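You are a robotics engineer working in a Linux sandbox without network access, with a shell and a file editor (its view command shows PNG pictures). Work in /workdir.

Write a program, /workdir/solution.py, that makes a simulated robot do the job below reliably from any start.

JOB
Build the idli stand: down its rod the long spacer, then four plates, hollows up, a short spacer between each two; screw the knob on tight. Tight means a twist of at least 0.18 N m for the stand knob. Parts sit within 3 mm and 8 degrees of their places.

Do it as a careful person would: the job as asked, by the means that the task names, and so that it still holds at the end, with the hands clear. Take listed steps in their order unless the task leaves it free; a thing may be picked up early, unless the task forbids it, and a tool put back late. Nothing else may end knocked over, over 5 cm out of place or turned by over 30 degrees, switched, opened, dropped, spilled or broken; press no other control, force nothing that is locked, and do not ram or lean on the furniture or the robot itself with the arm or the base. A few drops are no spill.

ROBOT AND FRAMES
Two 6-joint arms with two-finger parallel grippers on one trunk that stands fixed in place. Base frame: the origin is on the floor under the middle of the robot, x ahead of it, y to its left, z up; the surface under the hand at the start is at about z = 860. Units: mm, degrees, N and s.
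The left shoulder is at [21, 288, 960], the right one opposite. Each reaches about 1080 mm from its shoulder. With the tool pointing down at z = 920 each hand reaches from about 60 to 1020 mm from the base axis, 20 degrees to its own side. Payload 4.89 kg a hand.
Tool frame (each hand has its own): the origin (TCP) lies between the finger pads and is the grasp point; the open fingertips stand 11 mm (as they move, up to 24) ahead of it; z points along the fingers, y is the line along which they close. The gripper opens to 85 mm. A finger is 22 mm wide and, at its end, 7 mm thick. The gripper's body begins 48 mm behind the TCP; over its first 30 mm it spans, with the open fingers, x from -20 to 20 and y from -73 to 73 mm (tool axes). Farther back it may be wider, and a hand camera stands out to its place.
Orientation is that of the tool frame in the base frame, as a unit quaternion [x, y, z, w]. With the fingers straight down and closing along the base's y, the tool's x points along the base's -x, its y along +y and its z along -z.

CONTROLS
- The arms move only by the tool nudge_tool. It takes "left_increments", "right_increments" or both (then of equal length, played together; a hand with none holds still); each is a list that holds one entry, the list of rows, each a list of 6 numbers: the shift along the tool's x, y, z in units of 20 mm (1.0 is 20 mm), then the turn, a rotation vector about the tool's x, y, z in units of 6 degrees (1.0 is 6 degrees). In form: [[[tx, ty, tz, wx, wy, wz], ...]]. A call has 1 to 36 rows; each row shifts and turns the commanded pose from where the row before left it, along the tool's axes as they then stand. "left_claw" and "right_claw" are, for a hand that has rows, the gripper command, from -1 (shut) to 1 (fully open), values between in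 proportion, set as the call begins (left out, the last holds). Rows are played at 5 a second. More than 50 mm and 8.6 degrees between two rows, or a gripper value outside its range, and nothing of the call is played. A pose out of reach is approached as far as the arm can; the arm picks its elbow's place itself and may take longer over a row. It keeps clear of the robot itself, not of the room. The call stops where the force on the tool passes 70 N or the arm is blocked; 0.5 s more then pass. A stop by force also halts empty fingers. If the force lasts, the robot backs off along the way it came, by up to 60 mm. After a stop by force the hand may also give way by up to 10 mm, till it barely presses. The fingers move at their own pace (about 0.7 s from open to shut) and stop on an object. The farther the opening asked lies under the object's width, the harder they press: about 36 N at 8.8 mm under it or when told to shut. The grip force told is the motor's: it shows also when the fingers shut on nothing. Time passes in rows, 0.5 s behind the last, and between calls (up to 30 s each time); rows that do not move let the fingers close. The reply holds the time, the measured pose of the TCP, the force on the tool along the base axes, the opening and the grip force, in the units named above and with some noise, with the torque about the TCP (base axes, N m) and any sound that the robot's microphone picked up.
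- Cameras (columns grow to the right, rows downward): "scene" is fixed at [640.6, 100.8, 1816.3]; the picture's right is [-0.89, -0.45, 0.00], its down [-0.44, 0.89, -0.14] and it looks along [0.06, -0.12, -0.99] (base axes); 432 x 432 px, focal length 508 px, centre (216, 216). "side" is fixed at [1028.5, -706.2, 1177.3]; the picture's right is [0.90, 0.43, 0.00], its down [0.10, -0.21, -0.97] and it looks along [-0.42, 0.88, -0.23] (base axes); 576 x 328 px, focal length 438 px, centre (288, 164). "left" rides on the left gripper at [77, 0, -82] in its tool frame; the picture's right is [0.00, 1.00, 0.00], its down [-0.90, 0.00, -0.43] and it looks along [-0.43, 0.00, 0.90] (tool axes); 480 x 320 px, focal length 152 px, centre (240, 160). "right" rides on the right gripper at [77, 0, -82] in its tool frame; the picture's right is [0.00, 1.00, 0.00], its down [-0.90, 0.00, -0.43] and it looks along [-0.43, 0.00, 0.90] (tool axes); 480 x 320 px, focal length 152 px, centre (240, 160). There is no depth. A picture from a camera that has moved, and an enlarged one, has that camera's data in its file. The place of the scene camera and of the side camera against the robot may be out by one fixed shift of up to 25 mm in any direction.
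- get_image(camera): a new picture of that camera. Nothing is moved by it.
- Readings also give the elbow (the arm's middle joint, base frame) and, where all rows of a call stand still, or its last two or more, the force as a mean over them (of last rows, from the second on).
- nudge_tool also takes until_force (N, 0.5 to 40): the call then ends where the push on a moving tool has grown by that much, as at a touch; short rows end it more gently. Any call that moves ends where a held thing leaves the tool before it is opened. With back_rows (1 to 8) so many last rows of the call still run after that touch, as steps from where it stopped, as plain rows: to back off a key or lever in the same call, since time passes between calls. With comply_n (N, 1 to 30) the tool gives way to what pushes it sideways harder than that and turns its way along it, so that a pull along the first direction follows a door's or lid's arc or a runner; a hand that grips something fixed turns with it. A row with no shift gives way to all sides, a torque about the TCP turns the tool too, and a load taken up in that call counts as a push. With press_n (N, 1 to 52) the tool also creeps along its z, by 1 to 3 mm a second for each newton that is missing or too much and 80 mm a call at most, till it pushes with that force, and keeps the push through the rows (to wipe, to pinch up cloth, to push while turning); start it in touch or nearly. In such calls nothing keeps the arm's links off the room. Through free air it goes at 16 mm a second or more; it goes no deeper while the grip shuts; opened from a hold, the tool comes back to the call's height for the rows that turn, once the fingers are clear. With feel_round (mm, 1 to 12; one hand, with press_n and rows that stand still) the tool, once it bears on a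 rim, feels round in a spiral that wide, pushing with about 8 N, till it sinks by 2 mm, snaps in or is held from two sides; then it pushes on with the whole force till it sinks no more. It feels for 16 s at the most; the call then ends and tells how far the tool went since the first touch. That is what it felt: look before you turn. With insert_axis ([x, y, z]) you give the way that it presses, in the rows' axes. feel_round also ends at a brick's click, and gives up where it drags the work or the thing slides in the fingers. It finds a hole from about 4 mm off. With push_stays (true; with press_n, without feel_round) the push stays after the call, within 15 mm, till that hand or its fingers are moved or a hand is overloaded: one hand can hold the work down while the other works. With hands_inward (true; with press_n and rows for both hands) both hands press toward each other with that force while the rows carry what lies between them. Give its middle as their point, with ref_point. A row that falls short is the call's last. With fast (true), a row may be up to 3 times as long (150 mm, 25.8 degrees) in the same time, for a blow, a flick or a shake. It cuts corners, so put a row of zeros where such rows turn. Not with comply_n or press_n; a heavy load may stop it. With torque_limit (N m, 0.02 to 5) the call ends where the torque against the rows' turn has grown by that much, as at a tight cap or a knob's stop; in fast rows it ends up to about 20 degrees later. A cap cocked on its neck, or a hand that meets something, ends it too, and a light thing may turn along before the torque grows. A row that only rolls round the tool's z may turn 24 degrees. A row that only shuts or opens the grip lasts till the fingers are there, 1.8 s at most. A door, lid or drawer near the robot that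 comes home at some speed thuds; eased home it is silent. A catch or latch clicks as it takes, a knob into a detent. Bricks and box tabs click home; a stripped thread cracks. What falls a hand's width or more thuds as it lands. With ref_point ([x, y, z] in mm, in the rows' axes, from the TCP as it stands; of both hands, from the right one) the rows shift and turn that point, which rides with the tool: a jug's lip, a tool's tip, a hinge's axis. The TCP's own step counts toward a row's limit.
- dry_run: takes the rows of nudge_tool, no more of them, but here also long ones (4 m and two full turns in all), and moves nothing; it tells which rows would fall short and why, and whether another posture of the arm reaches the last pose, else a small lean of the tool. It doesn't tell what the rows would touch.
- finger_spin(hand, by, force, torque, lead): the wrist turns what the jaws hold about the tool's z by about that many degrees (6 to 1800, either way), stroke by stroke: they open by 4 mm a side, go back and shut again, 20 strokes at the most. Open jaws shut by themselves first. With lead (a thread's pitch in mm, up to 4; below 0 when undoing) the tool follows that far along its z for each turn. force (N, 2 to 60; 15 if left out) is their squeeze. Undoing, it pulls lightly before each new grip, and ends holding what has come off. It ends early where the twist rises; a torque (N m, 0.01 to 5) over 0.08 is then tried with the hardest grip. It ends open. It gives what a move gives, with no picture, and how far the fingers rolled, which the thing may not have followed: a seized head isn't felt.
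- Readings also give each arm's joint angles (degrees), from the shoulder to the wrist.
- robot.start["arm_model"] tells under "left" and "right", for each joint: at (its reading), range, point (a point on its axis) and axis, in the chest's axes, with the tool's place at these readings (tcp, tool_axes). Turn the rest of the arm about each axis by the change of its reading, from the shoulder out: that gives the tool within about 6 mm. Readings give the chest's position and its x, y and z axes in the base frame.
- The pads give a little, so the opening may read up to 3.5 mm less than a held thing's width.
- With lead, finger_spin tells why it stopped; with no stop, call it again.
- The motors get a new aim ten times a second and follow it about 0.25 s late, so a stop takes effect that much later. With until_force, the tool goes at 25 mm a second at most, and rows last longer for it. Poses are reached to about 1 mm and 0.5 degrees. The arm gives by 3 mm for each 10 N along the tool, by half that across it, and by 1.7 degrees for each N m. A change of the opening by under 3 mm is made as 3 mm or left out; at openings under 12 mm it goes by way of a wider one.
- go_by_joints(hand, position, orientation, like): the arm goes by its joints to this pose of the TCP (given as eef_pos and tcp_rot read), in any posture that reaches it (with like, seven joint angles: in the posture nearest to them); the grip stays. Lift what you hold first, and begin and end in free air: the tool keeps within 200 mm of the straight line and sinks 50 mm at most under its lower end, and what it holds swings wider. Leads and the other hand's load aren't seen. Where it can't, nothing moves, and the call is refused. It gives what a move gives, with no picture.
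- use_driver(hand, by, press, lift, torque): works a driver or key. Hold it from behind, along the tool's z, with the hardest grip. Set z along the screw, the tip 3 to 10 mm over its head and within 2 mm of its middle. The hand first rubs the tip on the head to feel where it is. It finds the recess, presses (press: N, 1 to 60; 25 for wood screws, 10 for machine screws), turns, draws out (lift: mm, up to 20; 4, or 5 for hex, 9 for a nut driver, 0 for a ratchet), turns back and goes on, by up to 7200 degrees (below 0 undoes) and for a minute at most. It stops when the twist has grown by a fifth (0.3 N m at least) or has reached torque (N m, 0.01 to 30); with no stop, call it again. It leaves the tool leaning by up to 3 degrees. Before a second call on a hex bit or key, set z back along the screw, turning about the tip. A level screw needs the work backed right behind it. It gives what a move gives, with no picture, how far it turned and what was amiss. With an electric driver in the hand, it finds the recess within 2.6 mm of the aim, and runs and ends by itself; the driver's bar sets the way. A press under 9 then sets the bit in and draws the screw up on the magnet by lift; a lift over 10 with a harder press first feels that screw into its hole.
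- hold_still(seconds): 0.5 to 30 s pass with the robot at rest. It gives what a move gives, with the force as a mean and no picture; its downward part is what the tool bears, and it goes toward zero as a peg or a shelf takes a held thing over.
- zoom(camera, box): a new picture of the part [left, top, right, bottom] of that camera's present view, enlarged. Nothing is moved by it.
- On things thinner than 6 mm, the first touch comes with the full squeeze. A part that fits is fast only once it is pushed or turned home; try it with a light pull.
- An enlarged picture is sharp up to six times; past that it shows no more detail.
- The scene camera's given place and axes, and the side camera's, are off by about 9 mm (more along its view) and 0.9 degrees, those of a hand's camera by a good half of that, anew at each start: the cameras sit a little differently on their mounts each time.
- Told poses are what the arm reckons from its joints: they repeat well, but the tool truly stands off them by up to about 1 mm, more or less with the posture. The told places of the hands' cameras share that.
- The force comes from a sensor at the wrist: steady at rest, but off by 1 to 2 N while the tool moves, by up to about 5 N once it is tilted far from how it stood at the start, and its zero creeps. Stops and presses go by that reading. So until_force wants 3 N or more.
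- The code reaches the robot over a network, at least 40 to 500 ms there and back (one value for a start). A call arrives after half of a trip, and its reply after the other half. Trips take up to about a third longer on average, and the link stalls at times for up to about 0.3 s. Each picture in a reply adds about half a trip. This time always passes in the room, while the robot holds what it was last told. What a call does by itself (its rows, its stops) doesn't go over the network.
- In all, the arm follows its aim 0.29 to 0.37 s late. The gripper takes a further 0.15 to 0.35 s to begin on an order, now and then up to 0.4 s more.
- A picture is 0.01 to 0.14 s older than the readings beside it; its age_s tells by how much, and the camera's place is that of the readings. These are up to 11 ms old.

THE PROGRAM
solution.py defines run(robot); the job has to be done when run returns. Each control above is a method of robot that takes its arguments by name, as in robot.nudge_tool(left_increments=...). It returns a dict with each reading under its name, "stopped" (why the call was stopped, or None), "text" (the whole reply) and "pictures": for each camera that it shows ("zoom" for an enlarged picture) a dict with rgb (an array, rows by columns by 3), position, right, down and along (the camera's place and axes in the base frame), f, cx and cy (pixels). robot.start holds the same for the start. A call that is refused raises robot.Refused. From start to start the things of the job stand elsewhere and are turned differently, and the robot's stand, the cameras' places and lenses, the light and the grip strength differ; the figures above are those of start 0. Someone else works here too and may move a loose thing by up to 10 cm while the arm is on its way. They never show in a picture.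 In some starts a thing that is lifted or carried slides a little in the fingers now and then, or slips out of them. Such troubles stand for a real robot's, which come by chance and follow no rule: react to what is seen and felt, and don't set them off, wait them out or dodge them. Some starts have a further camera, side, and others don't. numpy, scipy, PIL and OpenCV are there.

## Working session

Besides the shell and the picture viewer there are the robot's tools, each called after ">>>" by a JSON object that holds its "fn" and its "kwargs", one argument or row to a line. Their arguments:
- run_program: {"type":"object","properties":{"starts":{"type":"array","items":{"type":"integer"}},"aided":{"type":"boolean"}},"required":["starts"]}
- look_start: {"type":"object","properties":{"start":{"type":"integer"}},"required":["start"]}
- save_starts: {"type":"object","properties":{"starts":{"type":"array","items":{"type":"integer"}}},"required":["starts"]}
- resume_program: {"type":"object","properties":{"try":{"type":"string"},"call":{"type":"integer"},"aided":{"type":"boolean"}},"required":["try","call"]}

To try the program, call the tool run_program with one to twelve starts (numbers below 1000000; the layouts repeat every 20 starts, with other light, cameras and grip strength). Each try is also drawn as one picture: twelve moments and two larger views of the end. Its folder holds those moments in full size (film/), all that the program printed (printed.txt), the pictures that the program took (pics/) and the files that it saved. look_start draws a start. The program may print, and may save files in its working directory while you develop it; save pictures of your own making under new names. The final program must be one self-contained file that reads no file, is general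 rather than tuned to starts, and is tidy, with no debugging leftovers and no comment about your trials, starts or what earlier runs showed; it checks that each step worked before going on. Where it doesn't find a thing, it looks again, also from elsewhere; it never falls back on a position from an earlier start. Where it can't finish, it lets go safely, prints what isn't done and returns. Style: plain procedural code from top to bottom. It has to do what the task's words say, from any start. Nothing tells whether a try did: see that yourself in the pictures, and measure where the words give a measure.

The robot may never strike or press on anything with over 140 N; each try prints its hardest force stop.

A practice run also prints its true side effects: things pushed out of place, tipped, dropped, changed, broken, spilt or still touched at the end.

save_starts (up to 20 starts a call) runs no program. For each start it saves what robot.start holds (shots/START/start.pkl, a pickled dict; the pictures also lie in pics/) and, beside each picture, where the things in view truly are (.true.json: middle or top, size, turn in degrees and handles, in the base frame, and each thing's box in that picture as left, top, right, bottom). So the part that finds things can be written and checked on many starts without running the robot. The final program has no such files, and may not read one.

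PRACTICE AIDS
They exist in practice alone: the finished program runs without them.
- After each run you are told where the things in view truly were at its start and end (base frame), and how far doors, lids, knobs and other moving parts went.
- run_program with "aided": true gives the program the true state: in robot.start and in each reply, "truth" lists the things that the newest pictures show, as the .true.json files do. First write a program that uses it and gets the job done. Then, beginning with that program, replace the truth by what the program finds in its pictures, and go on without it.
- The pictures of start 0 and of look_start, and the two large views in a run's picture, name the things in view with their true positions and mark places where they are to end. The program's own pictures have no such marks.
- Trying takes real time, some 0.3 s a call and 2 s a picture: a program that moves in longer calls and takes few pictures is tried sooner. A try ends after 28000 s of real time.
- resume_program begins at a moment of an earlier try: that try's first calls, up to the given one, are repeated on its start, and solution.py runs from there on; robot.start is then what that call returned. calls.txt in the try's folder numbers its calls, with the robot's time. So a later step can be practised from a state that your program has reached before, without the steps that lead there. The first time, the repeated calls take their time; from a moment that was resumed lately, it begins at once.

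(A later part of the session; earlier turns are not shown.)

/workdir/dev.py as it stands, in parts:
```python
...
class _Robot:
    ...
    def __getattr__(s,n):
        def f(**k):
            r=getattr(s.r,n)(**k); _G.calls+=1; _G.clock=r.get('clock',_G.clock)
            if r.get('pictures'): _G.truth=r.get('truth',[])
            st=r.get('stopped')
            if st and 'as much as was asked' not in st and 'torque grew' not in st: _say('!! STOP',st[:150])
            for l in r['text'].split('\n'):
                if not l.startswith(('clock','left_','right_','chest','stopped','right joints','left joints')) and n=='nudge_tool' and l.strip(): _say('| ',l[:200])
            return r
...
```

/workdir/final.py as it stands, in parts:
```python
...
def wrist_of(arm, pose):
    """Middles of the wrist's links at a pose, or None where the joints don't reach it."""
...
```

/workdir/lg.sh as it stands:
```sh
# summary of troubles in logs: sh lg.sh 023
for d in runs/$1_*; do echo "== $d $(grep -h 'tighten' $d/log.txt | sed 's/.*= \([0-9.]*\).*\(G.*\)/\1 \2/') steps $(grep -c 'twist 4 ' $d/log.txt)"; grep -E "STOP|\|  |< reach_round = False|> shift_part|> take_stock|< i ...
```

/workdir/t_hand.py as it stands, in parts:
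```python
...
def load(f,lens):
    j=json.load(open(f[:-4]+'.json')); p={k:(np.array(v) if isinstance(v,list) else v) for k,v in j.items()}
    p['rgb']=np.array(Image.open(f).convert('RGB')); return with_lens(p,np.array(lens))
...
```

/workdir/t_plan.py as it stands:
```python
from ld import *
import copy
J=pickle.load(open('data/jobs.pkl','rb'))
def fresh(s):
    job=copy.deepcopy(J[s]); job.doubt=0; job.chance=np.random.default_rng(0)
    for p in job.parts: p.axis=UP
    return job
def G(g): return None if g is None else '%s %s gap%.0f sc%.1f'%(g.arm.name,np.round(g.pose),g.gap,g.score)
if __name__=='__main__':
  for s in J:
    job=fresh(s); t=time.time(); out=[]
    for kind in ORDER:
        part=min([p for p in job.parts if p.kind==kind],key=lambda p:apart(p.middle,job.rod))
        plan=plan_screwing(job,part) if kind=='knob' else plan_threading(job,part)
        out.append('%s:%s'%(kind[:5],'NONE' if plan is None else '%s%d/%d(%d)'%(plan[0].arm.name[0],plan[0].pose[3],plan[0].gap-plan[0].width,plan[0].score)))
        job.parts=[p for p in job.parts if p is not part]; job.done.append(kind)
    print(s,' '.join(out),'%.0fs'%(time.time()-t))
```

```bash
cd /workdir && sh lg.sh 023
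```

```text
== runs/023_start102 0.30 G33.4  steps 7
 408 792 < is_seated = False 
 415 804 > take_stock 
 492 923 > inspect_dish [650.2 -0. 999.4]
 499 937 > shift_part knob@[ 609.4 -12.6 1004.6] lean168.4 fit1.05 (err[-0.6 2.4 0.6] T169)
 524 1012 > shift_part knob@[481.6 -95.9 874.1] lean178.5 fit1.25 (err[-0.4 2.1 0.1] T180)
 549 1076 > shift_part knob@[484.7 -97.1 874.4] lean93.2 fit1.14 (err[-0.3 1.9 0.4] T93)
 564 1122 | the left forearm leant on something, up to 42 N
 564 1122 | hardest press of base, trunk or arm so far: 41 N
 565 1124 | hardest press of base, trunk or arm so far: 41 N
 566 1126 | hardest press of base, trunk or arm so far: 41 N
 567 1128 | hardest press of base, trunk or arm so far: 41 N
 568 1132 | hardest press of base, trunk or arm so far: 41 N
 569 1133 | hardest press of base, trunk or arm so far: 41 N
 570 1135 | hardest press of base, trunk or arm so far: 41 N
 572 1137 | hardest press of base, trunk or arm so far: 41 N
 574 1140 | hardest press of base, trunk or arm so far: 41 N
 576 1144 | hardest press of base, trunk or arm so far: 41 N
 577 1147 | hardest press of base, trunk or arm so far: 41 N
 578 1154 | hardest press of base, trunk or arm so far: 41 N
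 580 1156 | hardest press of base, trunk or arm so far: 41 N
 581 1158 | hardest press of base, trunk or arm so far: 41 N
 582 1160 | hardest press of base, trunk or arm so far: 41 N
 583 1162 | hardest press of base, trunk or arm so far: 41 N
 584 1164 | hardest press of base, trunk or arm so far: 41 N
 585 1167 | hardest press of base, trunk or arm so far: 41 N
 586 1171 | hardest press of base, trunk or arm so far: 41 N
 588 1177 | hardest press of base, trunk or arm so far: 41 N
 591 1179 | hardest press of base, trunk or arm so far: 41 N
 592 1180 | hardest press of base, trunk or arm so far: 41 N
 593 1185 | hardest press of base, trunk or arm so far: 41 N
 594 1188 | hardest press of base, trunk or arm so far: 41 N
 595 1189 | hardest press of base, trunk or arm so far: 41 N
 596 1197 | hardest press of base, trunk or arm so far: 41 N
 597 1199 | hardest press of base, trunk or arm so far: 41 N
 598 1200 | hardest press of base, trunk or arm so far: 41 N
 599 1202 | hardest press of base, trunk or arm so far: 41 N
 600 1208 | hardest press of base, trunk or arm so far: 41 N
 601 1211 | hardest press of base, trunk or arm so far: 41 N
 602 1212 | hardest press of base, trunk or arm so far: 41 N
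 603 1220 | hardest press of base, trunk or arm so far: 41 N
 604 1222 | hardest press of base, trunk or arm so far: 41 N
 605 1223 | hardest press of base, trunk or arm so far: 41 N
 606 1225 | hardest press of base, trunk or arm so far: 41 N
 607 1231 | hardest press of base, trunk or arm so far: 41 N
 608 1234 | hardest press of base, trunk or arm so far: 41 N
 609 1235 | hardest press of base, trunk or arm so far: 41 N
 610 1242 | hardest press of base, trunk or arm so far: 41 N
 611 1244 | hardest press of base, trunk or arm so far: 41 N
 612 1245 | hardest press of base, trunk or arm so far: 41 N
 613 1248 | hardest press of base, trunk or arm so far: 41 N
 614 1254 | hardest press of base, trunk or arm so far: 41 N
 615 1256 | hardest press of base, trunk or arm so far: 41 N
 616 1258 | hardest press of base, trunk or arm so far: 41 N
 617 1266 | hardest press of base, trunk or arm so far: 41 N
 618 1267 | hardest press of base, trunk or arm so far: 41 N
 619 1268 | hardest press of base, trunk or arm so far: 41 N
 620 1271 | hardest press of base, trunk or arm so far: 41 N
 621 1276 | hardest press of base, trunk or arm so far: 41 N
 622 1278 | hardest press of base, trunk or arm so far: 41 N
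 623 1279 | hardest press of base, trunk or arm so far: 41 N
 624 1287 | hardest press of base, trunk or arm so far: 41 N
 625 1289 | hardest press of base, trunk or arm so far: 41 N
 626 1290 | hardest press of base, trunk or arm so far: 41 N
 627 1292 | hardest press of base, trunk or arm so far: 41 N
 628 1297 | hardest press of base, trunk or arm so far: 41 N
 629 1300 | hardest press of base, trunk or arm so far: 41 N
 630 1301 | hardest press of base, trunk or arm so far: 41 N
 631 1309 | hardest press of base, trunk or arm so far: 41 N
 632 1311 | hardest press of base, trunk or arm so far: 41 N
 633 1312 | hardest press of base, trunk or arm so far: 41 N
 634 1315 | hardest press of base, trunk or arm so far: 41 N
 635 1320 | hardest press of base, trunk or arm so far: 41 N
 636 1322 | hardest press of base, trunk or arm so far: 41 N
 637 1323 | hardest press of base, trunk or arm so far: 41 N
 638 1331 | hardest press of base, trunk or arm so far: 41 N
 639 1332 | hardest press of base, trunk or arm so far: 41 N
 640 1333 | hardest press of base, trunk or arm so far: 41 N
 641 1335 | hardest press of base, trunk or arm so far: 41 N
 642 1336 | hardest press of base, trunk or arm so far: 41 N
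 643 1338 | hardest press of base, trunk or arm so far: 41 N
 644 1339 | hardest press of base, trunk or arm so far: 41 N
 645 1340 | hardest press of base, trunk or arm so far: 41 N
 646 1341 | hardest press of base, trunk or arm so far: 41 N
 647 1342 | hardest press of base, trunk or arm so far: 41 N
 648 1343 | hardest press of base, trunk or arm so far: 41 N
 649 1345 | hardest press of base, trunk or arm so far: 41 N
 650 1348 | hardest press of base, trunk or arm so far: 41 N
 651 1348 | hardest press of base, trunk or arm so far: 41 N
 652 1356 | hardest press of base, trunk or arm so far: 41 N
 653 1359 | hardest press of base, trunk or arm so far: 41 N
 654 1360 | hardest press of base, trunk or arm so far: 41 N
 656 1362 | hardest press of base, trunk or arm so far: 41 N
 658 1365 | hardest press of base, trunk or arm so far: 41 N
 660 1369 | hardest press of base, trunk or arm so far: 41 N
== runs/023_start103 0.35 G39.4  steps 9
 201 410 < reach_round = False 
 210 427 > take_stock 
 434 853 > shift_part knob@[ 634.8 -210. 873.7] lean178.5 fit1.19 (err[-1.2 1. -0.3] T180)
 441 874 | the left forearm leant on something, up to 47 N
 441 874 | hardest press of base, trunk or arm so far: 47 N
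 442 875 | the left forearm leant on something, up to 47 N
 442 875 | hardest press of base, trunk or arm so far: 47 N
 443 877 | the left forearm leant on something, up to 33 N
 443 877 | hardest press of base, trunk or arm so far: 47 N
 444 878 !! STOP stopped in row 3 (left hand): the arm was blocked (forearm on something outside)
 444 878 | the left forearm leant on something, up to 71 N
 444 878 | hardest press of base, trunk or arm so far: 71 N
 444 878 | stops so far: 1
 445 880 | the left forearm leant on something, up to 13 N
 445 880 | hardest press of base, trunk or arm so far: 71 N
 445 880 | stops so far: 1
 445 880 < reach_round = False 
 446 882 | the left forearm leant on something, up to 14 N
 446 882 | hardest press of base, trunk or arm so far: 71 N
 446 882 | stops so far: 1
 447 884 | the left forearm leant on something, up to 9 N
 447 884 | hardest press of base, trunk or arm so far: 71 N
 447 884 | stops so far: 1
 448 886 | hardest press of base, trunk or arm so far: 71 N
 448 886 | stops so far: 1
 449 890 | hardest press of base, trunk or arm so far: 71 N
 449 890 | stops so far: 1
 450 892 | hardest press of base, trunk or arm so far: 71 N
 450 892 | stops so far: 1
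 451 894 | hardest press of base, trunk or arm so far: 71 N
 451 894 | stops so far: 1
 453 896 | hardest press of base, trunk or arm so far: 71 N
 453 896 | stops so far: 1
 455 899 | hardest press of base, trunk or arm so far: 71 N
 455 899 | stops so far: 1
 456 899 > take_stock 
 457 902 | hardest press of base, trunk or arm so far: 71 N
 457 902 | stops so far: 1
 458 904 | hardest press of base, trunk or arm so far: 71 N
 458 904 | stops so far: 1
 460 907 | hardest press of base, trunk or arm so far: 71 N
 460 907 | stops so far: 1
 462 909 | hardest press of base, trunk or arm so far: 71 N
 462 909 | stops so far: 1
 464 911 | hardest press of base, trunk or arm so far: 71 N
 464 911 | stops so far: 1
 466 913 | hardest press of base, trunk or arm so far: 71 N
 466 913 | stops so far: 1
 468 915 | hardest press of base, trunk or arm so far: 71 N
 468 915 | stops so far: 1
 470 917 | hardest press of base, trunk or arm so far: 71 N
 470 917 | stops so far: 1
 472 919 | hardest press of base, trunk or arm so far: 71 N
 472 919 | stops so far: 1
 473 921 | hardest press of base, trunk or arm so far: 71 N
 473 921 | stops so far: 1
 475 924 | hardest press of base, trunk or arm so far: 71 N
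 475 924 | stops so far: 1
 477 926 | hardest press of base, trunk or arm so far: 71 N
 477 926 | stops so far: 1
 479 928 | hardest press of base, trunk or arm so far: 71 N
 479 928 | stops so far: 1
 481 931 | hardest press of base, trunk or arm so far: 71 N
 481 931 | stops so far: 1
 483 933 | hardest press of base, trunk or arm so far: 71 N
 483 933 | stops so far: 1
 485 936 | hardest press of base, trunk or arm so far: 71 N
 485 936 | stops so far: 1
 487 940 | hardest press of base, trunk or arm so far: 71 N
 487 940 | stops so far: 1
 488 942 | hardest press of base, trunk or arm so far: 71 N
 488 942 | stops so far: 1
 490 945 | hardest press of base, trunk or arm so far: 71 N
 490 945 | stops so far: 1
 492 948 | hardest press of base, trunk or arm so far: 71 N
 492 948 | stops so far: 1
 494 951 | hardest press of base, trunk or arm so far: 71 N
 494 951 | stops so far: 1
 495 953 | hardest press of base, trunk or arm so far: 71 N
 495 953 | stops so far: 1
 497 956 | hardest press of base, trunk or arm so far: 71 N
 497 956 | stops so far: 1
 499 959 | hardest press of base, trunk or arm so far: 71 N
 499 959 | stops so far: 1
 500 959 > shift_part knob@[ 635.6 -210.2 873.3] lean177.6 fit1.19 (err[-0.4 0.8 -0.7] T180)
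 501 963 | hardest press of base, trunk or arm so far: 71 N
 501 963 | stops so far: 1
 502 966 | hardest press of base, trunk or arm so far: 71 N
 502 966 | stops so far: 1
 503 973 | hardest press of base, trunk or arm so far: 71 N
 503 973 | stops so far: 1
 505 976 | hardest press of base, trunk or arm so far: 71 N
 505 976 | stops so far: 1
 506 977 | hardest press of base, trunk or arm so far: 71 N
 506 977 | stops so far: 1
 507 979 | hardest press of base, trunk or arm so far: 71 N
 507 979 | stops so far: 1
 508 981 | hardest press of base, trunk or arm so far: 71 N
 508 981 | stops so far: 1
 509 983 | hardest press of base, trunk or arm so far: 71 N
 509 983 | stops so far: 1
 510 986 | hardest press of base, trunk or arm so far: 71 N
 510 986 | stops so far: 1
 511 991 | hardest press of base, trunk or arm so far: 71 N
 511 991 | stops so far: 1
 512 998 | hardest press of base, trunk or arm so far: 71 N
 512 998 | stops so far: 1
 513 1000 | hardest press of base, trunk or arm so far: 71 N
 513 1000 | stops so far: 1
 514 1002 | hardest press of base, trunk or arm so far: 71 N
 514 1002 | stops so far: 1
 515 1004 | hardest press of base, trunk or arm so far: 71 N
 515 1004 | stops so far: 1
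 516 1006 | hardest press of base, trunk or arm so far: 71 N
 516 1006 | stops so far: 1
 517 1008 | hardest press of base, trunk or arm so far: 71 N
 517 1008 | stops so far: 1
 518 1010 | hardest press of base, trunk or arm so far: 71 N
 518 1010 | stops so far: 1
 520 1013 | hardest press of base, trunk or arm so far: 71 N
 520 1013 | stops so far: 1
 522 1015 | hardest press of base, trunk or arm so far: 71 N
 522 1015 | stops so far: 1
 523 1015 > shift_part knob@[576.9 -83.3 874.2] lean94.3 fit1.03 (err[-1.1 -0.3 0.2] T93)
 524 1021 | hardest press of base, trunk or arm so far: 71 N
 524 1021 | stops so far: 1
 525 1024 | hardest press of base, trunk or arm so far: 71 N
 525 1024 | stops so far: 1
 526 1031 | hardest press of base, trunk or arm so far: 71 N
 526 1031 | stops so far: 1
 528 1034 | hardest press of base, trunk or arm so far: 71 N
 528 1034 | stops so far: 1
 529 1035 | hardest press of base, trunk or arm so far: 71 N
 529 1035 | stops so far: 1
 530 1037 | hardest press of base, trunk or arm so far: 71 N
 530 1037 | stops so far: 1
 531 1039 | hardest press of base, trunk or arm so far: 71 N
 531 1039 | stops so far: 1
 532 1042 | hardest press of base, trunk or arm so far: 71 N
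 532 1042 | stops so far: 1
 533 1045 | hardest press of base, trunk or arm so far: 71 N
 533 1045 | stops so far: 1
 534 1048 | hardest press of base, trunk or arm so far: 71 N
 534 1048 | stops so far: 1
 535 1056 | hardest press of base, trunk or arm so far: 71 N
 535 1056 | stops so far: 1
 536 1058 | hardest press of base, trunk or arm so far: 71 N
 536 1058 | stops so far: 1
 537 1059 | hardest press of base, trunk or arm so far: 71 N
 537 1059 | stops so far: 1
 538 1062 | hardest press of base, trunk or arm so far: 71 N
 538 1062 | stops so far: 1
 539 1064 | hardest press of base, trunk or arm so far: 71 N
 539 1064 | stops so far: 1
 540 1066 | hardest press of base, trunk or arm so far: 71 N
 540 1066 | stops so far: 1
 541 1068 | hardest press of base, trunk or arm so far: 71 N
 541 1068 | stops so far: 1
 543 1071 | hardest press of base, trunk or arm so far: 71 N
 543 1071 | stops so far: 1
 545 1074 | hardest press of base, trunk or arm so far: 71 N
 545 1074 | stops so far: 1
 547 1077 | hardest press of base, trunk or arm so far: 71 N
 547 1077 | stops so far: 1
 548 1081 | hardest press of base, trunk or arm so far: 71 N
 548 1081 | stops so far: 1
 549 1082 | hardest press of base, trunk or arm so far: 71 N
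 549 1082 | stops so far: 1
 550 1084 | hardest press of base, trunk or arm so far: 71 N
 550 1084 | stops so far: 1
 551 1092 | hardest press of base, trunk or arm so far: 71 N
 551 1092 | stops so far: 1
 553 1094 | hardest press of base, trunk or arm so far: 71 N
 553 1094 | stops so far: 1
 554 1095 | hardest press of base, trunk or arm so far: 71 N
 554 1095 | stops so far: 1
 555 1097 | hardest press of base, trunk or arm so far: 71 N
 555 1097 | stops so far: 1
 556 1100 | hardest press of base, trunk or arm so far: 71 N
 556 1100 | stops so far: 1
 557 1102 | hardest press of base, trunk or arm so far: 71 N
 557 1102 | stops so far: 1
 558 1105 | hardest press of base, trunk or arm so far: 71 N
 558 1105 | stops so far: 1
 559 1110 | hardest press of base, trunk or arm so far: 71 N
 559 1110 | stops so far: 1
 561 1115 | hardest press of base, trunk or arm so far: 71 N
 561 1115 | stops so far: 1
 563 1115 < in_hand = None 
 564 1119 | hardest press of base, trunk or arm so far: 71 N
 564 1119 | stops so far: 1
 565 1127 | hardest press of base, trunk or arm so far: 71 N
 565 1127 | stops so far: 1
 566 1129 | hardest press of base, trunk or arm so far: 71 N
 566 1129 | stops so far: 1
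 567 1130 | hardest press of base, trunk or arm so far: 71 N
 567 1130 | stops so far: 1
 568 1132 | hardest press of base, trunk or arm so far: 71 N
 568 1132 | stops so far: 1
 569 1135 | hardest press of base, trunk or arm so far: 71 N
 569 1135 | stops so far: 1
 570 1136 | hardest press of base, trunk or arm so far: 71 N
 570 1136 | stops so far: 1
 571 1140 | hardest press of base, trunk or arm so far: 71 N
 571 1140 | stops so far: 1
 572 1142 | hardest press of base, trunk or arm so far: 71 N
 572 1142 | stops so far: 1
 573 1144 | hardest press of base, trunk or arm so far: 71 N
 573 1144 | stops so far: 1
 575 1146 | hardest press of base, trunk or arm so far: 71 N
 575 1146 | stops so far: 1
 577 1149 | hardest press of base, trunk or arm so far: 71 N
 577 1149 | stops so far: 1
 579 1153 | hardest press of base, trunk or arm so far: 71 N
 579 1153 | stops so far: 1
 580 1156 | hardest press of base, trunk or arm so far: 71 N
 580 1156 | stops so far: 1
 581 1159 | hardest press of base, trunk or arm so far: 71 N
 581 1159 | stops so far: 1
 582 1166 | hardest press of base, trunk or arm so far: 71 N
 582 1166 | stops so far: 1
 584 1168 | hardest press of base, trunk or arm so far: 71 N
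 584 1168 | stops so far: 1
 585 1170 | hardest press of base, trunk or arm so far: 71 N
 585 1170 | stops so far: 1
 586 1172 | hardest press of base, trunk or arm so far: 71 N
 586 1172 | stops so far: 1
 587 1174 | hardest press of base, trunk or arm so far: 71 N
 587 1174 | stops so far: 1
 588 1176 | hardest press of base, trunk or arm so far: 71 N
 588 1176 | stops so far: 1
 589 1180 | hardest press of base, trunk or arm so far: 71 N
 589 1180 | stops so far: 1
 590 1184 | hardest press of base, trunk or arm so far: 71 N
 590 1184 | stops so far: 1
 592 1190 | hardest press of base, trunk or arm so far: 71 N
 592 1190 | stops so far: 1
 595 1192 | hardest press of base, trunk or arm so far: 71 N
 595 1192 | stops so far: 1
 596 1194 | hardest press of base, trunk or arm so far: 71 N
 596 1194 | stops so far: 1
 597 1199 | hardest press of base, trunk or arm so far: 71 N
 597 1199 | stops so far: 1
 598 1202 | hardest press of base, trunk or arm so far: 71 N
 598 1202 | stops so far: 1
 599 1203 | hardest press of base, trunk or arm so far: 71 N
 599 1203 | stops so far: 1
 600 1210 | hardest press of base, trunk or arm so far: 71 N
 600 1210 | stops so far: 1
 601 1212 | hardest press of base, trunk or arm so far: 71 N
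 601 1212 | stops so far: 1
 602 1214 | hardest press of base, trunk or arm so far: 71 N
 602 1214 | stops so far: 1
 603 1216 | hardest press of base, trunk or arm so far: 71 N
 603 1216 | stops so far: 1
 604 1221 | hardest press of base, trunk or arm so far: 71 N
 604 1221 | stops so far: 1
 605 1223 | hardest press of base, trunk or arm so far: 71 N
 605 1223 | stops so far: 1
 606 1224 | hardest press of base, trunk or arm so far: 71 N
 606 1224 | stops so far: 1
 607 1232 | hardest press of base, trunk or arm so far: 71 N
 607 1232 | stops so far: 1
 608 1234 | hardest press of base, trunk or arm so far: 71 N
 608 1234 | stops so far: 1
 609 1235 | hardest press of base, trunk or arm so far: 71 N
 609 1235 | stops so far: 1
 610 1238 | hardest press of base, trunk or arm so far: 71 N
 610 1238 | stops so far: 1
 611 1243 | hardest press of base, trunk or arm so far: 71 N
 611 1243 | stops so far: 1
 612 1245 | hardest press of base, trunk or arm so far: 71 N
 612 1245 | stops so far: 1
 613 1246 | hardest press of base, trunk or arm so far: 71 N
 613 1246 | stops so far: 1
 614 1254 | hardest press of base, trunk or arm so far: 71 N
 614 1254 | stops so far: 1
 615 1256 | hardest press of base, trunk or arm so far: 71 N
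 615 1256 | stops so far: 1
 616 1257 | hardest press of base, trunk or arm so far: 71 N
 616 1257 | stops so far: 1
 617 1260 | hardest press of base, trunk or arm so far: 71 N
 617 1260 | stops so far: 1
 618 1265 | hardest press of base, trunk or arm so far: 71 N
 618 1265 | stops so far: 1
 619 1267 | hardest press of base, trunk or arm so far: 71 N
 619 1267 | stops so far: 1
 620 1268 | hardest press of base, trunk or arm so far: 71 N
 620 1268 | stops so far: 1
 621 1276 | hardest press of base, trunk or arm so far: 71 N
 621 1276 | stops so far: 1
 622 1278 | hardest press of base, trunk or arm so far: 71 N
 622 1278 | stops so far: 1
 623 1279 | hardest press of base, trunk or arm so far: 71 N
 623 1279 | stops so far: 1
 624 1282 | hardest press of base, trunk or arm so far: 71 N
 624 1282 | stops so far: 1
 625 1287 | hardest press of base, trunk or arm so far: 71 N
 625 1287 | stops so far: 1
 626 1290 | hardest press of base, trunk or arm so far: 71 N
 626 1290 | stops so far: 1
 627 1291 | hardest press of base, trunk or arm so far: 71 N
 627 1291 | stops so far: 1
 628 1299 | hardest press of base, trunk or arm so far: 71 N
 628 1299 | stops so far: 1
 629 1301 | hardest press of base, trunk or arm so far: 71 N
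 629 1301 | stops so far: 1
 630 1302 | hardest press of base, trunk or arm so far: 71 N
 630 1302 | stops so far: 1
 631 1304 | hardest press of base, trunk or arm so far: 71 N
 631 1304 | stops so far: 1
 632 1310 | hardest press of base, trunk or arm so far: 71 N
 632 1310 | stops so far: 1
 633 1313 | hardest press of base, trunk or arm so far: 71 N
 633 1313 | stops so far: 1
 634 1314 | hardest press of base, trunk or arm so far: 71 N
 634 1314 | stops so far: 1
 635 1322 | hardest press of base, trunk or arm so far: 71 N
 635 1322 | stops so far: 1
 636 1324 | hardest press of base, trunk or arm so far: 71 N
 636 1324 | stops so far: 1
 637 1325 | hardest press of base, trunk or arm so far: 71 N
 637 1325 | stops so far: 1
 638 1328 | hardest press of base, trunk or arm so far: 71 N
 638 1328 | stops so far: 1
 639 1332 | hardest press of base, trunk or arm so far: 71 N
 639 1332 | stops so far: 1
 640 1335 | hardest press of base, trunk or arm so far: 71 N
 640 1335 | stops so far: 1
 641 1336 | hardest press of base, trunk or arm so far: 71 N
 641 1336 | stops so far: 1
 642 1344 | hardest press of base, trunk or arm so far: 71 N
 642 1344 | stops so far: 1
 643 1345 | hardest press of base, trunk or arm so far: 71 N
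 643 1345 | stops so far: 1
 644 1346 | hardest press of base, trunk or arm so far: 71 N
 644 1346 | stops so far: 1
 645 1349 | hardest press of base, trunk or arm so far: 71 N
 645 1349 | stops so far: 1
 646 1350 | hardest press of base, trunk or arm so far: 71 N
 646 1350 | stops so far: 1
 647 1351 | hardest press of base, trunk or arm so far: 71 N
 647 1351 | stops so far: 1
 648 1352 | hardest press of base, trunk or arm so far: 71 N
 648 1352 | stops so far: 1
 649 1353 | hardest press of base, trunk or arm so far: 71 N
 649 1353 | stops so far: 1
 650 1354 | hardest press of base, trunk or arm so far: 71 N
 650 1354 | stops so far: 1
 651 1355 | hardest press of base, trunk or arm so far: 71 N
 651 1355 | stops so far: 1
 652 1356 | hardest press of base, trunk or arm so far: 71 N
 652 1356 | stops so far: 1
 653 1358 | hardest press of base, trunk or arm so far: 71 N
 653 1358 | stops so far: 1
 654 1359 | hardest press of base, trunk or arm so far: 71 N
 654 1359 | stops so far: 1
 655 1361 | hardest press of base, trunk or arm so far: 71 N
 655 1361 | stops so far: 1
 656 1363 | hardest press of base, trunk or arm so far: 71 N
 656 1363 | stops so far: 1
 657 1364 | hardest press of base, trunk or arm so far: 71 N
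 657 1364 | stops so far: 1
 658 1366 | hardest press of base, trunk or arm so far: 71 N
 658 1366 | stops so far: 1
 660 1368 | hardest press of base, trunk or arm so far: 71 N
 660 1368 | stops so far: 1
 662 1371 | hardest press of base, trunk or arm so far: 71 N
 662 1371 | stops so far: 1
 664 1375 | hardest press of base, trunk or arm so far: 71 N
 664 1375 | stops so far: 1
 665 1376 | hardest press of base, trunk or arm so far: 71 N
 665 1376 | stops so far: 1
== runs/023_start105 0.30 G42.5  steps 6
== runs/023_start106 0.31 G42.4  steps 6
== runs/023_start107 0.32 G39.1  steps 7
 356 722 > shift_part knob@[613.5 43.6 874.1] lean0.0 fit1.12 (err[-0.5 -1.4 0.1] T0)
== runs/023_start108 0.32 G26.9  steps 7
 230 521 < reach_round = False 
 239 539 > take_stock 
 443 998 < in_hand = None 
== runs/023_start109 0.32 G28.5  steps 6
 139 249 !! STOP stopped in row 5 (left hand): the held thing left the tool
 274 539 !! STOP stopped in row 8 (right hand): the held thing left the tool
== runs/023_start110 0.31 G32.9  steps 8
```

```bash
cd /workdir && sed -i "s/if not l.startswith(('clock',/if 'so far' not in l and not l.startswith(('clock',/" dev.py && sed -i 's/\$d\/log.txt | sed .s\/; the/$d\/log.txt | grep -v "so far" | sed '"'"'s\/; the/' lg.sh && cat lg.sh && grep -v "so far" runs/023_start102/log.txt | awk '$1>=549 && $1<=566' | cut -c1-260; echo; grep -v "so far" runs/023_start103/log.txt | awk '$1>=434 && $1<=447' | cut -c1-260; grep -l "leant" runs/*/log.txt; cat kin.py
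```

```text
# summary of troubles in logs: sh lg.sh 023
for d in runs/$1_*; do echo "== $d $(grep -h 'tighten' $d/log.txt | sed 's/.*= \([0-9.]*\).*\(G.*\)/\1 \2/') steps $(grep -c 'twist 4 ' $d/log.txt)"; grep -E "STOP|\|  |< reach_round = False|> shift_part|> take_stock|< in_hand = None|< is_seated = False|< thread = False|> inspect_dish" $d/log.txt | grep -v "so far" | sed 's/; the commanded.*//; s/  */ /g' | cut -c1-110 | tail -n +2; done
 549  1076       - fit_loose long spacer = long spacer@[483.4 -95.9 873.5] lean89.2 fit0.84 (err[-166.6  -95.9  -19.5] T0)  
 549  1076       - fit_loose short spacer = short spacer@[ 489.7 -103.9  865.9] lean90.0 fit0.72 (err[-160.3 -102.9  -63.1] T0)  
 549  1076       - fit_loose knob = knob@[484.7 -97.1 874.4] lean93.2 fit1.14 (err[-0.3  1.9  0.4] T93)  
 549  1076       - enlist knob@[484.7 -97.1 874.4] lean93.2 fit1.14 (err[-0.3  1.9  0.4] T93) = True  
 549  1076     < inspect = True  
 549  1076   < track_down = None  
 549  1076 < shift_part = None  2s
 549  1076 - next_part knob = knob@[484.7 -97.1 874.4] lean93.2 fit1.14 (err[-0.3  1.9  0.4] T93)  
 549  1076 > shift_part  knob@[484.7 -97.1 874.4] lean93.2 fit1.14 (err[-0.3  1.9  0.4] T93)
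 549  1076   - plan_shift knob@[484.7 -97.1 874.4] lean93.2 fit1.14 (err[-0.3  1.9  0.4] T93) = (<left [ 484.9 -106.1  890.   -88.9  -30. ] way[ 0.  0. 35.] w28 g41 sc132>,<left [481.  -82.9 886.4 -75.   60. ] way[ 0.  0. 35.] w28 g41 sc37>,[485.  -98.  859.4]
 549  1076   > pick_up  knob@[484.7 -97.1 874.4] lean93.2 fit1.14 (err[-0.3  1.9  0.4] T93) <left [ 484.9 -106.1  890.   -88.9  -30. ] way[ 0.  0. 35.] w28 g41 sc132>
 549  1076     > reach_round  knob@[484.7 -97.1 874.4] lean93.2 fit1.14 (err[-0.3  1.9  0.4] T93) <left [ 484.9 -106.1  890.   -88.9  -30. ] way[ 0.  0. 35.] w28 g41 sc132>
 553  1094       - feel [ 484.9 -106.1  925.   -88.9  -30. ] = 0.16 at[ 484.1 -106.1  924.9] F[0.8 0.3 1.9] Tz0.05 op53.3 G0.1 
 554  1094       - fit_near knob = knob@[485.  -98.7 874.4] lean93.2 fit0.74 (err[-0.   0.3  0.4] T93)  
 557  1100       - feel [ 485.2 -107.6  890.   -88.9  -30. ] = 0.15 at[ 484.7 -108.1  889.6] F[1.1 0.7 2. ] Tz0.06 op41.2 G0.0 
 557  1100     < reach_round = True  
 559  1104     - feel [ 485.1 -107.7  924.9  -88.9  -30. ] = 0.11 at[ 484.9 -107.9  924.4] F[1.2 0.6 1. ] Tz0.06 op28.4 G33.0 
 560  1107   < pick_up = True  
 560  1107   > set_down  left <left [481.  -82.9 886.4 -75.   60. ] way[ 0.  0. 35.] w28 g41 sc37>
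 562  1118     - feel [481.  -82.9 921.4 -75.   60. ] = 0.10 at[481.  -83.1 920.9] F[-1.2 -2.8  3.3] Tz0.28 op28.4 G32.5 
 563  1120     - feel [481.  -82.9 889.4 -75.   60. ] = 0.01 at[481.  -83.  889.4] F[-0.6 -2.9  2.8] Tz0.22 op28.4 G32.8 
 564  1122     |  the left forearm leant on something, up to 42 N
 564  1122     - feel [481.  -82.9 878.4 -75.   60. ] = 4.60 at[480.8 -83.3 883. ] F[-1.2 -3.1  3.9] Tz0.26 op28.4 G33.3 
 566  1126     - feel [480.9 -83.  918.  -75.   60. ] = 0.06 at[480.7 -83.1 917.8] F[-0.7 -3.1  2.9] Tz0.20 op41.2 G0.1 

 434   853   - fit_near hub = hub@[699.3 100.5 999. ] lean0.0 fit0.93 (err[-0.7  0.5 -0. ] T0)  
 434   853 < is_seated = True  
 434   853 - next_part knob = knob@[ 634.8 -210.   873.7] lean178.5 fit1.19 (err[-1.2  1.  -0.3] T180)  
 434   853 > shift_part  knob@[ 634.8 -210.   873.7] lean178.5 fit1.19 (err[-1.2  1.  -0.3] T180)
 434   853   - plan_shift knob@[ 634.8 -210.   873.7] lean178.5 fit1.19 (err[-1.2  1.  -0.3] T180) = (<left [ 628.2 -195.9  882.7  -65.    60. ] way[ 0.  0. 35.] w28 g41 sc83>,<left [578.6 -87.6 894.  -90.  -28.5] way[ 0.  0. 35.] w28 g41 sc36>,[578.6 -79.  86
 434   853   > pick_up  knob@[ 634.8 -210.   873.7] lean178.5 fit1.19 (err[-1.2  1.  -0.3] T180) <left [ 628.2 -195.9  882.7  -65.    60. ] way[ 0.  0. 35.] w28 g41 sc83>
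 434   853     > reach_round  knob@[ 634.8 -210.   873.7] lean178.5 fit1.19 (err[-1.2  1.  -0.3] T180) <left [ 628.2 -195.9  882.7  -65.    60. ] way[ 0.  0. 35.] w28 g41 sc83>
 437   868       - feel [ 628.2 -195.9  917.7  -65.    60. ] = 0.40 at[ 628.1 -196.2  915.7] F[ 1.7  0.6 -1.1] Tz-0.20 op53.5 G0.1 
 438   868       - fit_near knob = knob@[ 635.2 -210.6  873.7] lean178.5 fit0.72 (err[-0.8  0.4 -0.3] T180)  
 441   874       |  the left forearm leant on something, up to 47 N
 441   874       - feel [ 628.6 -196.5  882.7  -65.    60. ] = 7.36 at[ 629.  -197.1  890. ] F[ 1.9  0.  -1.4] Tz-0.20 op41.6 G0.0 
 442   875       |  the left forearm leant on something, up to 47 N
 443   877       |  the left forearm leant on something, up to 33 N
 444   878       !! STOP stopped in row 3 (left hand): the arm was blocked (forearm on something outside); the commanded pose is now the measured one
 444   878       |  the left forearm leant on something, up to 71 N
 444   878       - feel [ 628.6 -196.5  882.7  -65.    60. ] = 7.84 at[ 629.1 -197.7  890.4] F[ 2.  -0.1 -1.6] Tz-0.19 op31.7 G0.2 
 445   880       |  the left forearm leant on something, up to 13 N
 445   880     < reach_round = False  
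 446   882     |  the left forearm leant on something, up to 14 N
 447   884     |  the left forearm leant on something, up to 9 N
 447   884     - feel [ 629.2 -197.7  925.9  -65.    60. ] = 0.24 at[ 629.7 -197.4  924.9] F[ 1.9  0.1 -2.3] Tz-0.20 op41.6 G0.0 
runs/023_start102/log.txt
runs/023_start103/log.txt
def tool_R(az,tilt):
    # fingers lean toward azimuth az; camera (tool +x) on the upper / far side
    return rz(az)@ry(-tilt)@np.diag([1.,-1,-1])
def ik(h,p,R):
    s=-1 if h=='left' else 1
    b=np.array([60,-420*s,960.])
    W=p-242*R[:,2]; d=W-b; r=np.hypot(d[0],d[1])
    phi=np.arctan2(d[1],d[0])-s*np.arcsin(134/r)
    u=np.array([np.cos(phi),np.sin(phi),0]); n=np.array([-u[1],u[0],0])
    a=np.cross(R[:,2],n); a/=np.linalg.norm(a)
    w1=W-100*a; x,z=(w1-b)@u,w1[2]-b[2]; L=np.hypot(x,z)
    if L>817: return None
    el=np.degrees(np.arccos((L*L-425**2-392.2**2)/(2*425*392.2)))
    sh=90-np.degrees(np.arctan2(z,x)+np.arccos((L*L+425**2-392.2**2)/(2*425*L)))
    j5=sh+el+np.degrees(np.arctan2(a[2],a@u))
    j6=np.degrees(np.arccos(R[:,2]@n*-s))
    j7=s*np.degrees(np.arctan2(np.cross(-a,R[:,0])@R[:,2],-a@R[:,0]))
    return np.array([s*np.degrees(phi),sh,0,el,j5,j6,j7]),w1
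```

View /workdir/runs/023_start103/film.png

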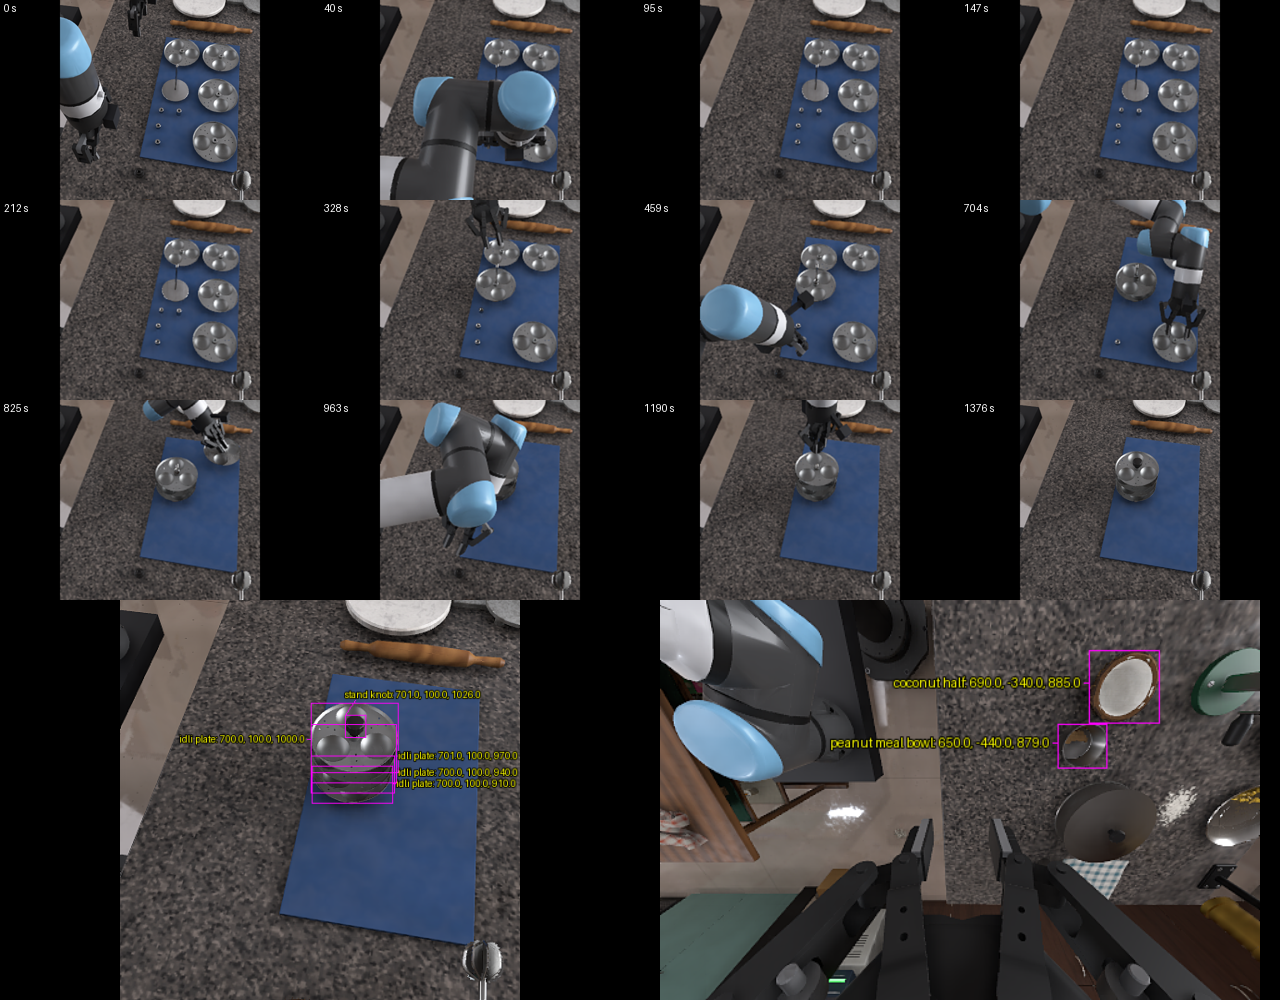

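```bash
cd /workdir && cat > t_dbg.py <<'EOF'
from t_plan import *
job=fresh(43); L=job.arms[0]; print(L.name,L.base,job.front)
for pose in ([629,-197.1,890,-65,60],[480.8,-83.3,883,-75,60],[480.8,-83.3,886.4,-75,60]):
    pose=np.array(pose,float); w=wrist_of(L,pose); print(pose,'\n',w,w[:,2]-860)
st=pickle.load(open('shots/3/start.pkl','rb')); print({k:np.round(v,1).tolist() if k!='tool_axes' else 0 for k,v in st['arm_model']['left'].items()}, st['left_elbow'])
EOF
python3 t_dbg.py; grep -h "plan_shift\|plan_threading" runs/016*/log.txt runs/023*/log.txt | grep -o "<[a-z]* \[[^]]*\]" | awk '{print $NF}' | sort | uniq -c
```

```text
left [ 60.  420.  960.2] 350.0
[ 629.  -197.1  890.   -65.    60. ] 
 [[515.3    7.12 970.2 ]
 [490.18  21.4  929.39]
 [522.3   77.91 929.39]
 [554.41 134.42 929.39]] [110.2   69.39  69.39  69.39]
[480.8 -83.3 883.  -75.   60. ] 
 [[395.05 132.49 967.54]
 [363.55 145.84 931.08]
 [388.91 205.69 931.08]
 [414.27 265.53 931.08]] [107.54  71.08  71.08  71.08]
[480.8 -83.3 886.4 -75.   60. ] 
 [[395.05 132.49 970.94]
 [363.55 145.84 934.48]
 [388.91 205.69 934.48]
 [414.27 265.53 934.48]] [110.94  74.48  74.48  74.48]
      1 -28.5]
      1 -43.4]
      1 -44.5]
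      1 43.6]
      1 43.8]
      1 49.3]
      1 59.6]
    269 ]Traceback (most recent call last):
  File "/workdir/t_dbg.py", line 5, in <module>
    st=pickle.load(open('shots/3/start.pkl','rb')); print({k:np.round(v,1).tolist() if k!='tool_axes' else 0 for k,v in st['arm_model']['left'].items()}, st['left_elbow'])
                                                             ~~~~~~~~^^^^^
    return _wrapfunc(a, 'round', decimals=decimals, out=out)
    return _wrapit(obj, method, *args, **kwds)
    result = getattr(arr, method)(*args, **kwds)
numpy._core._exceptions._UFuncOutputCastingError: Cannot cast ufunc 'multiply' output from dtype('float64') to dtype('bool') with casting rule 'same_kind'
```

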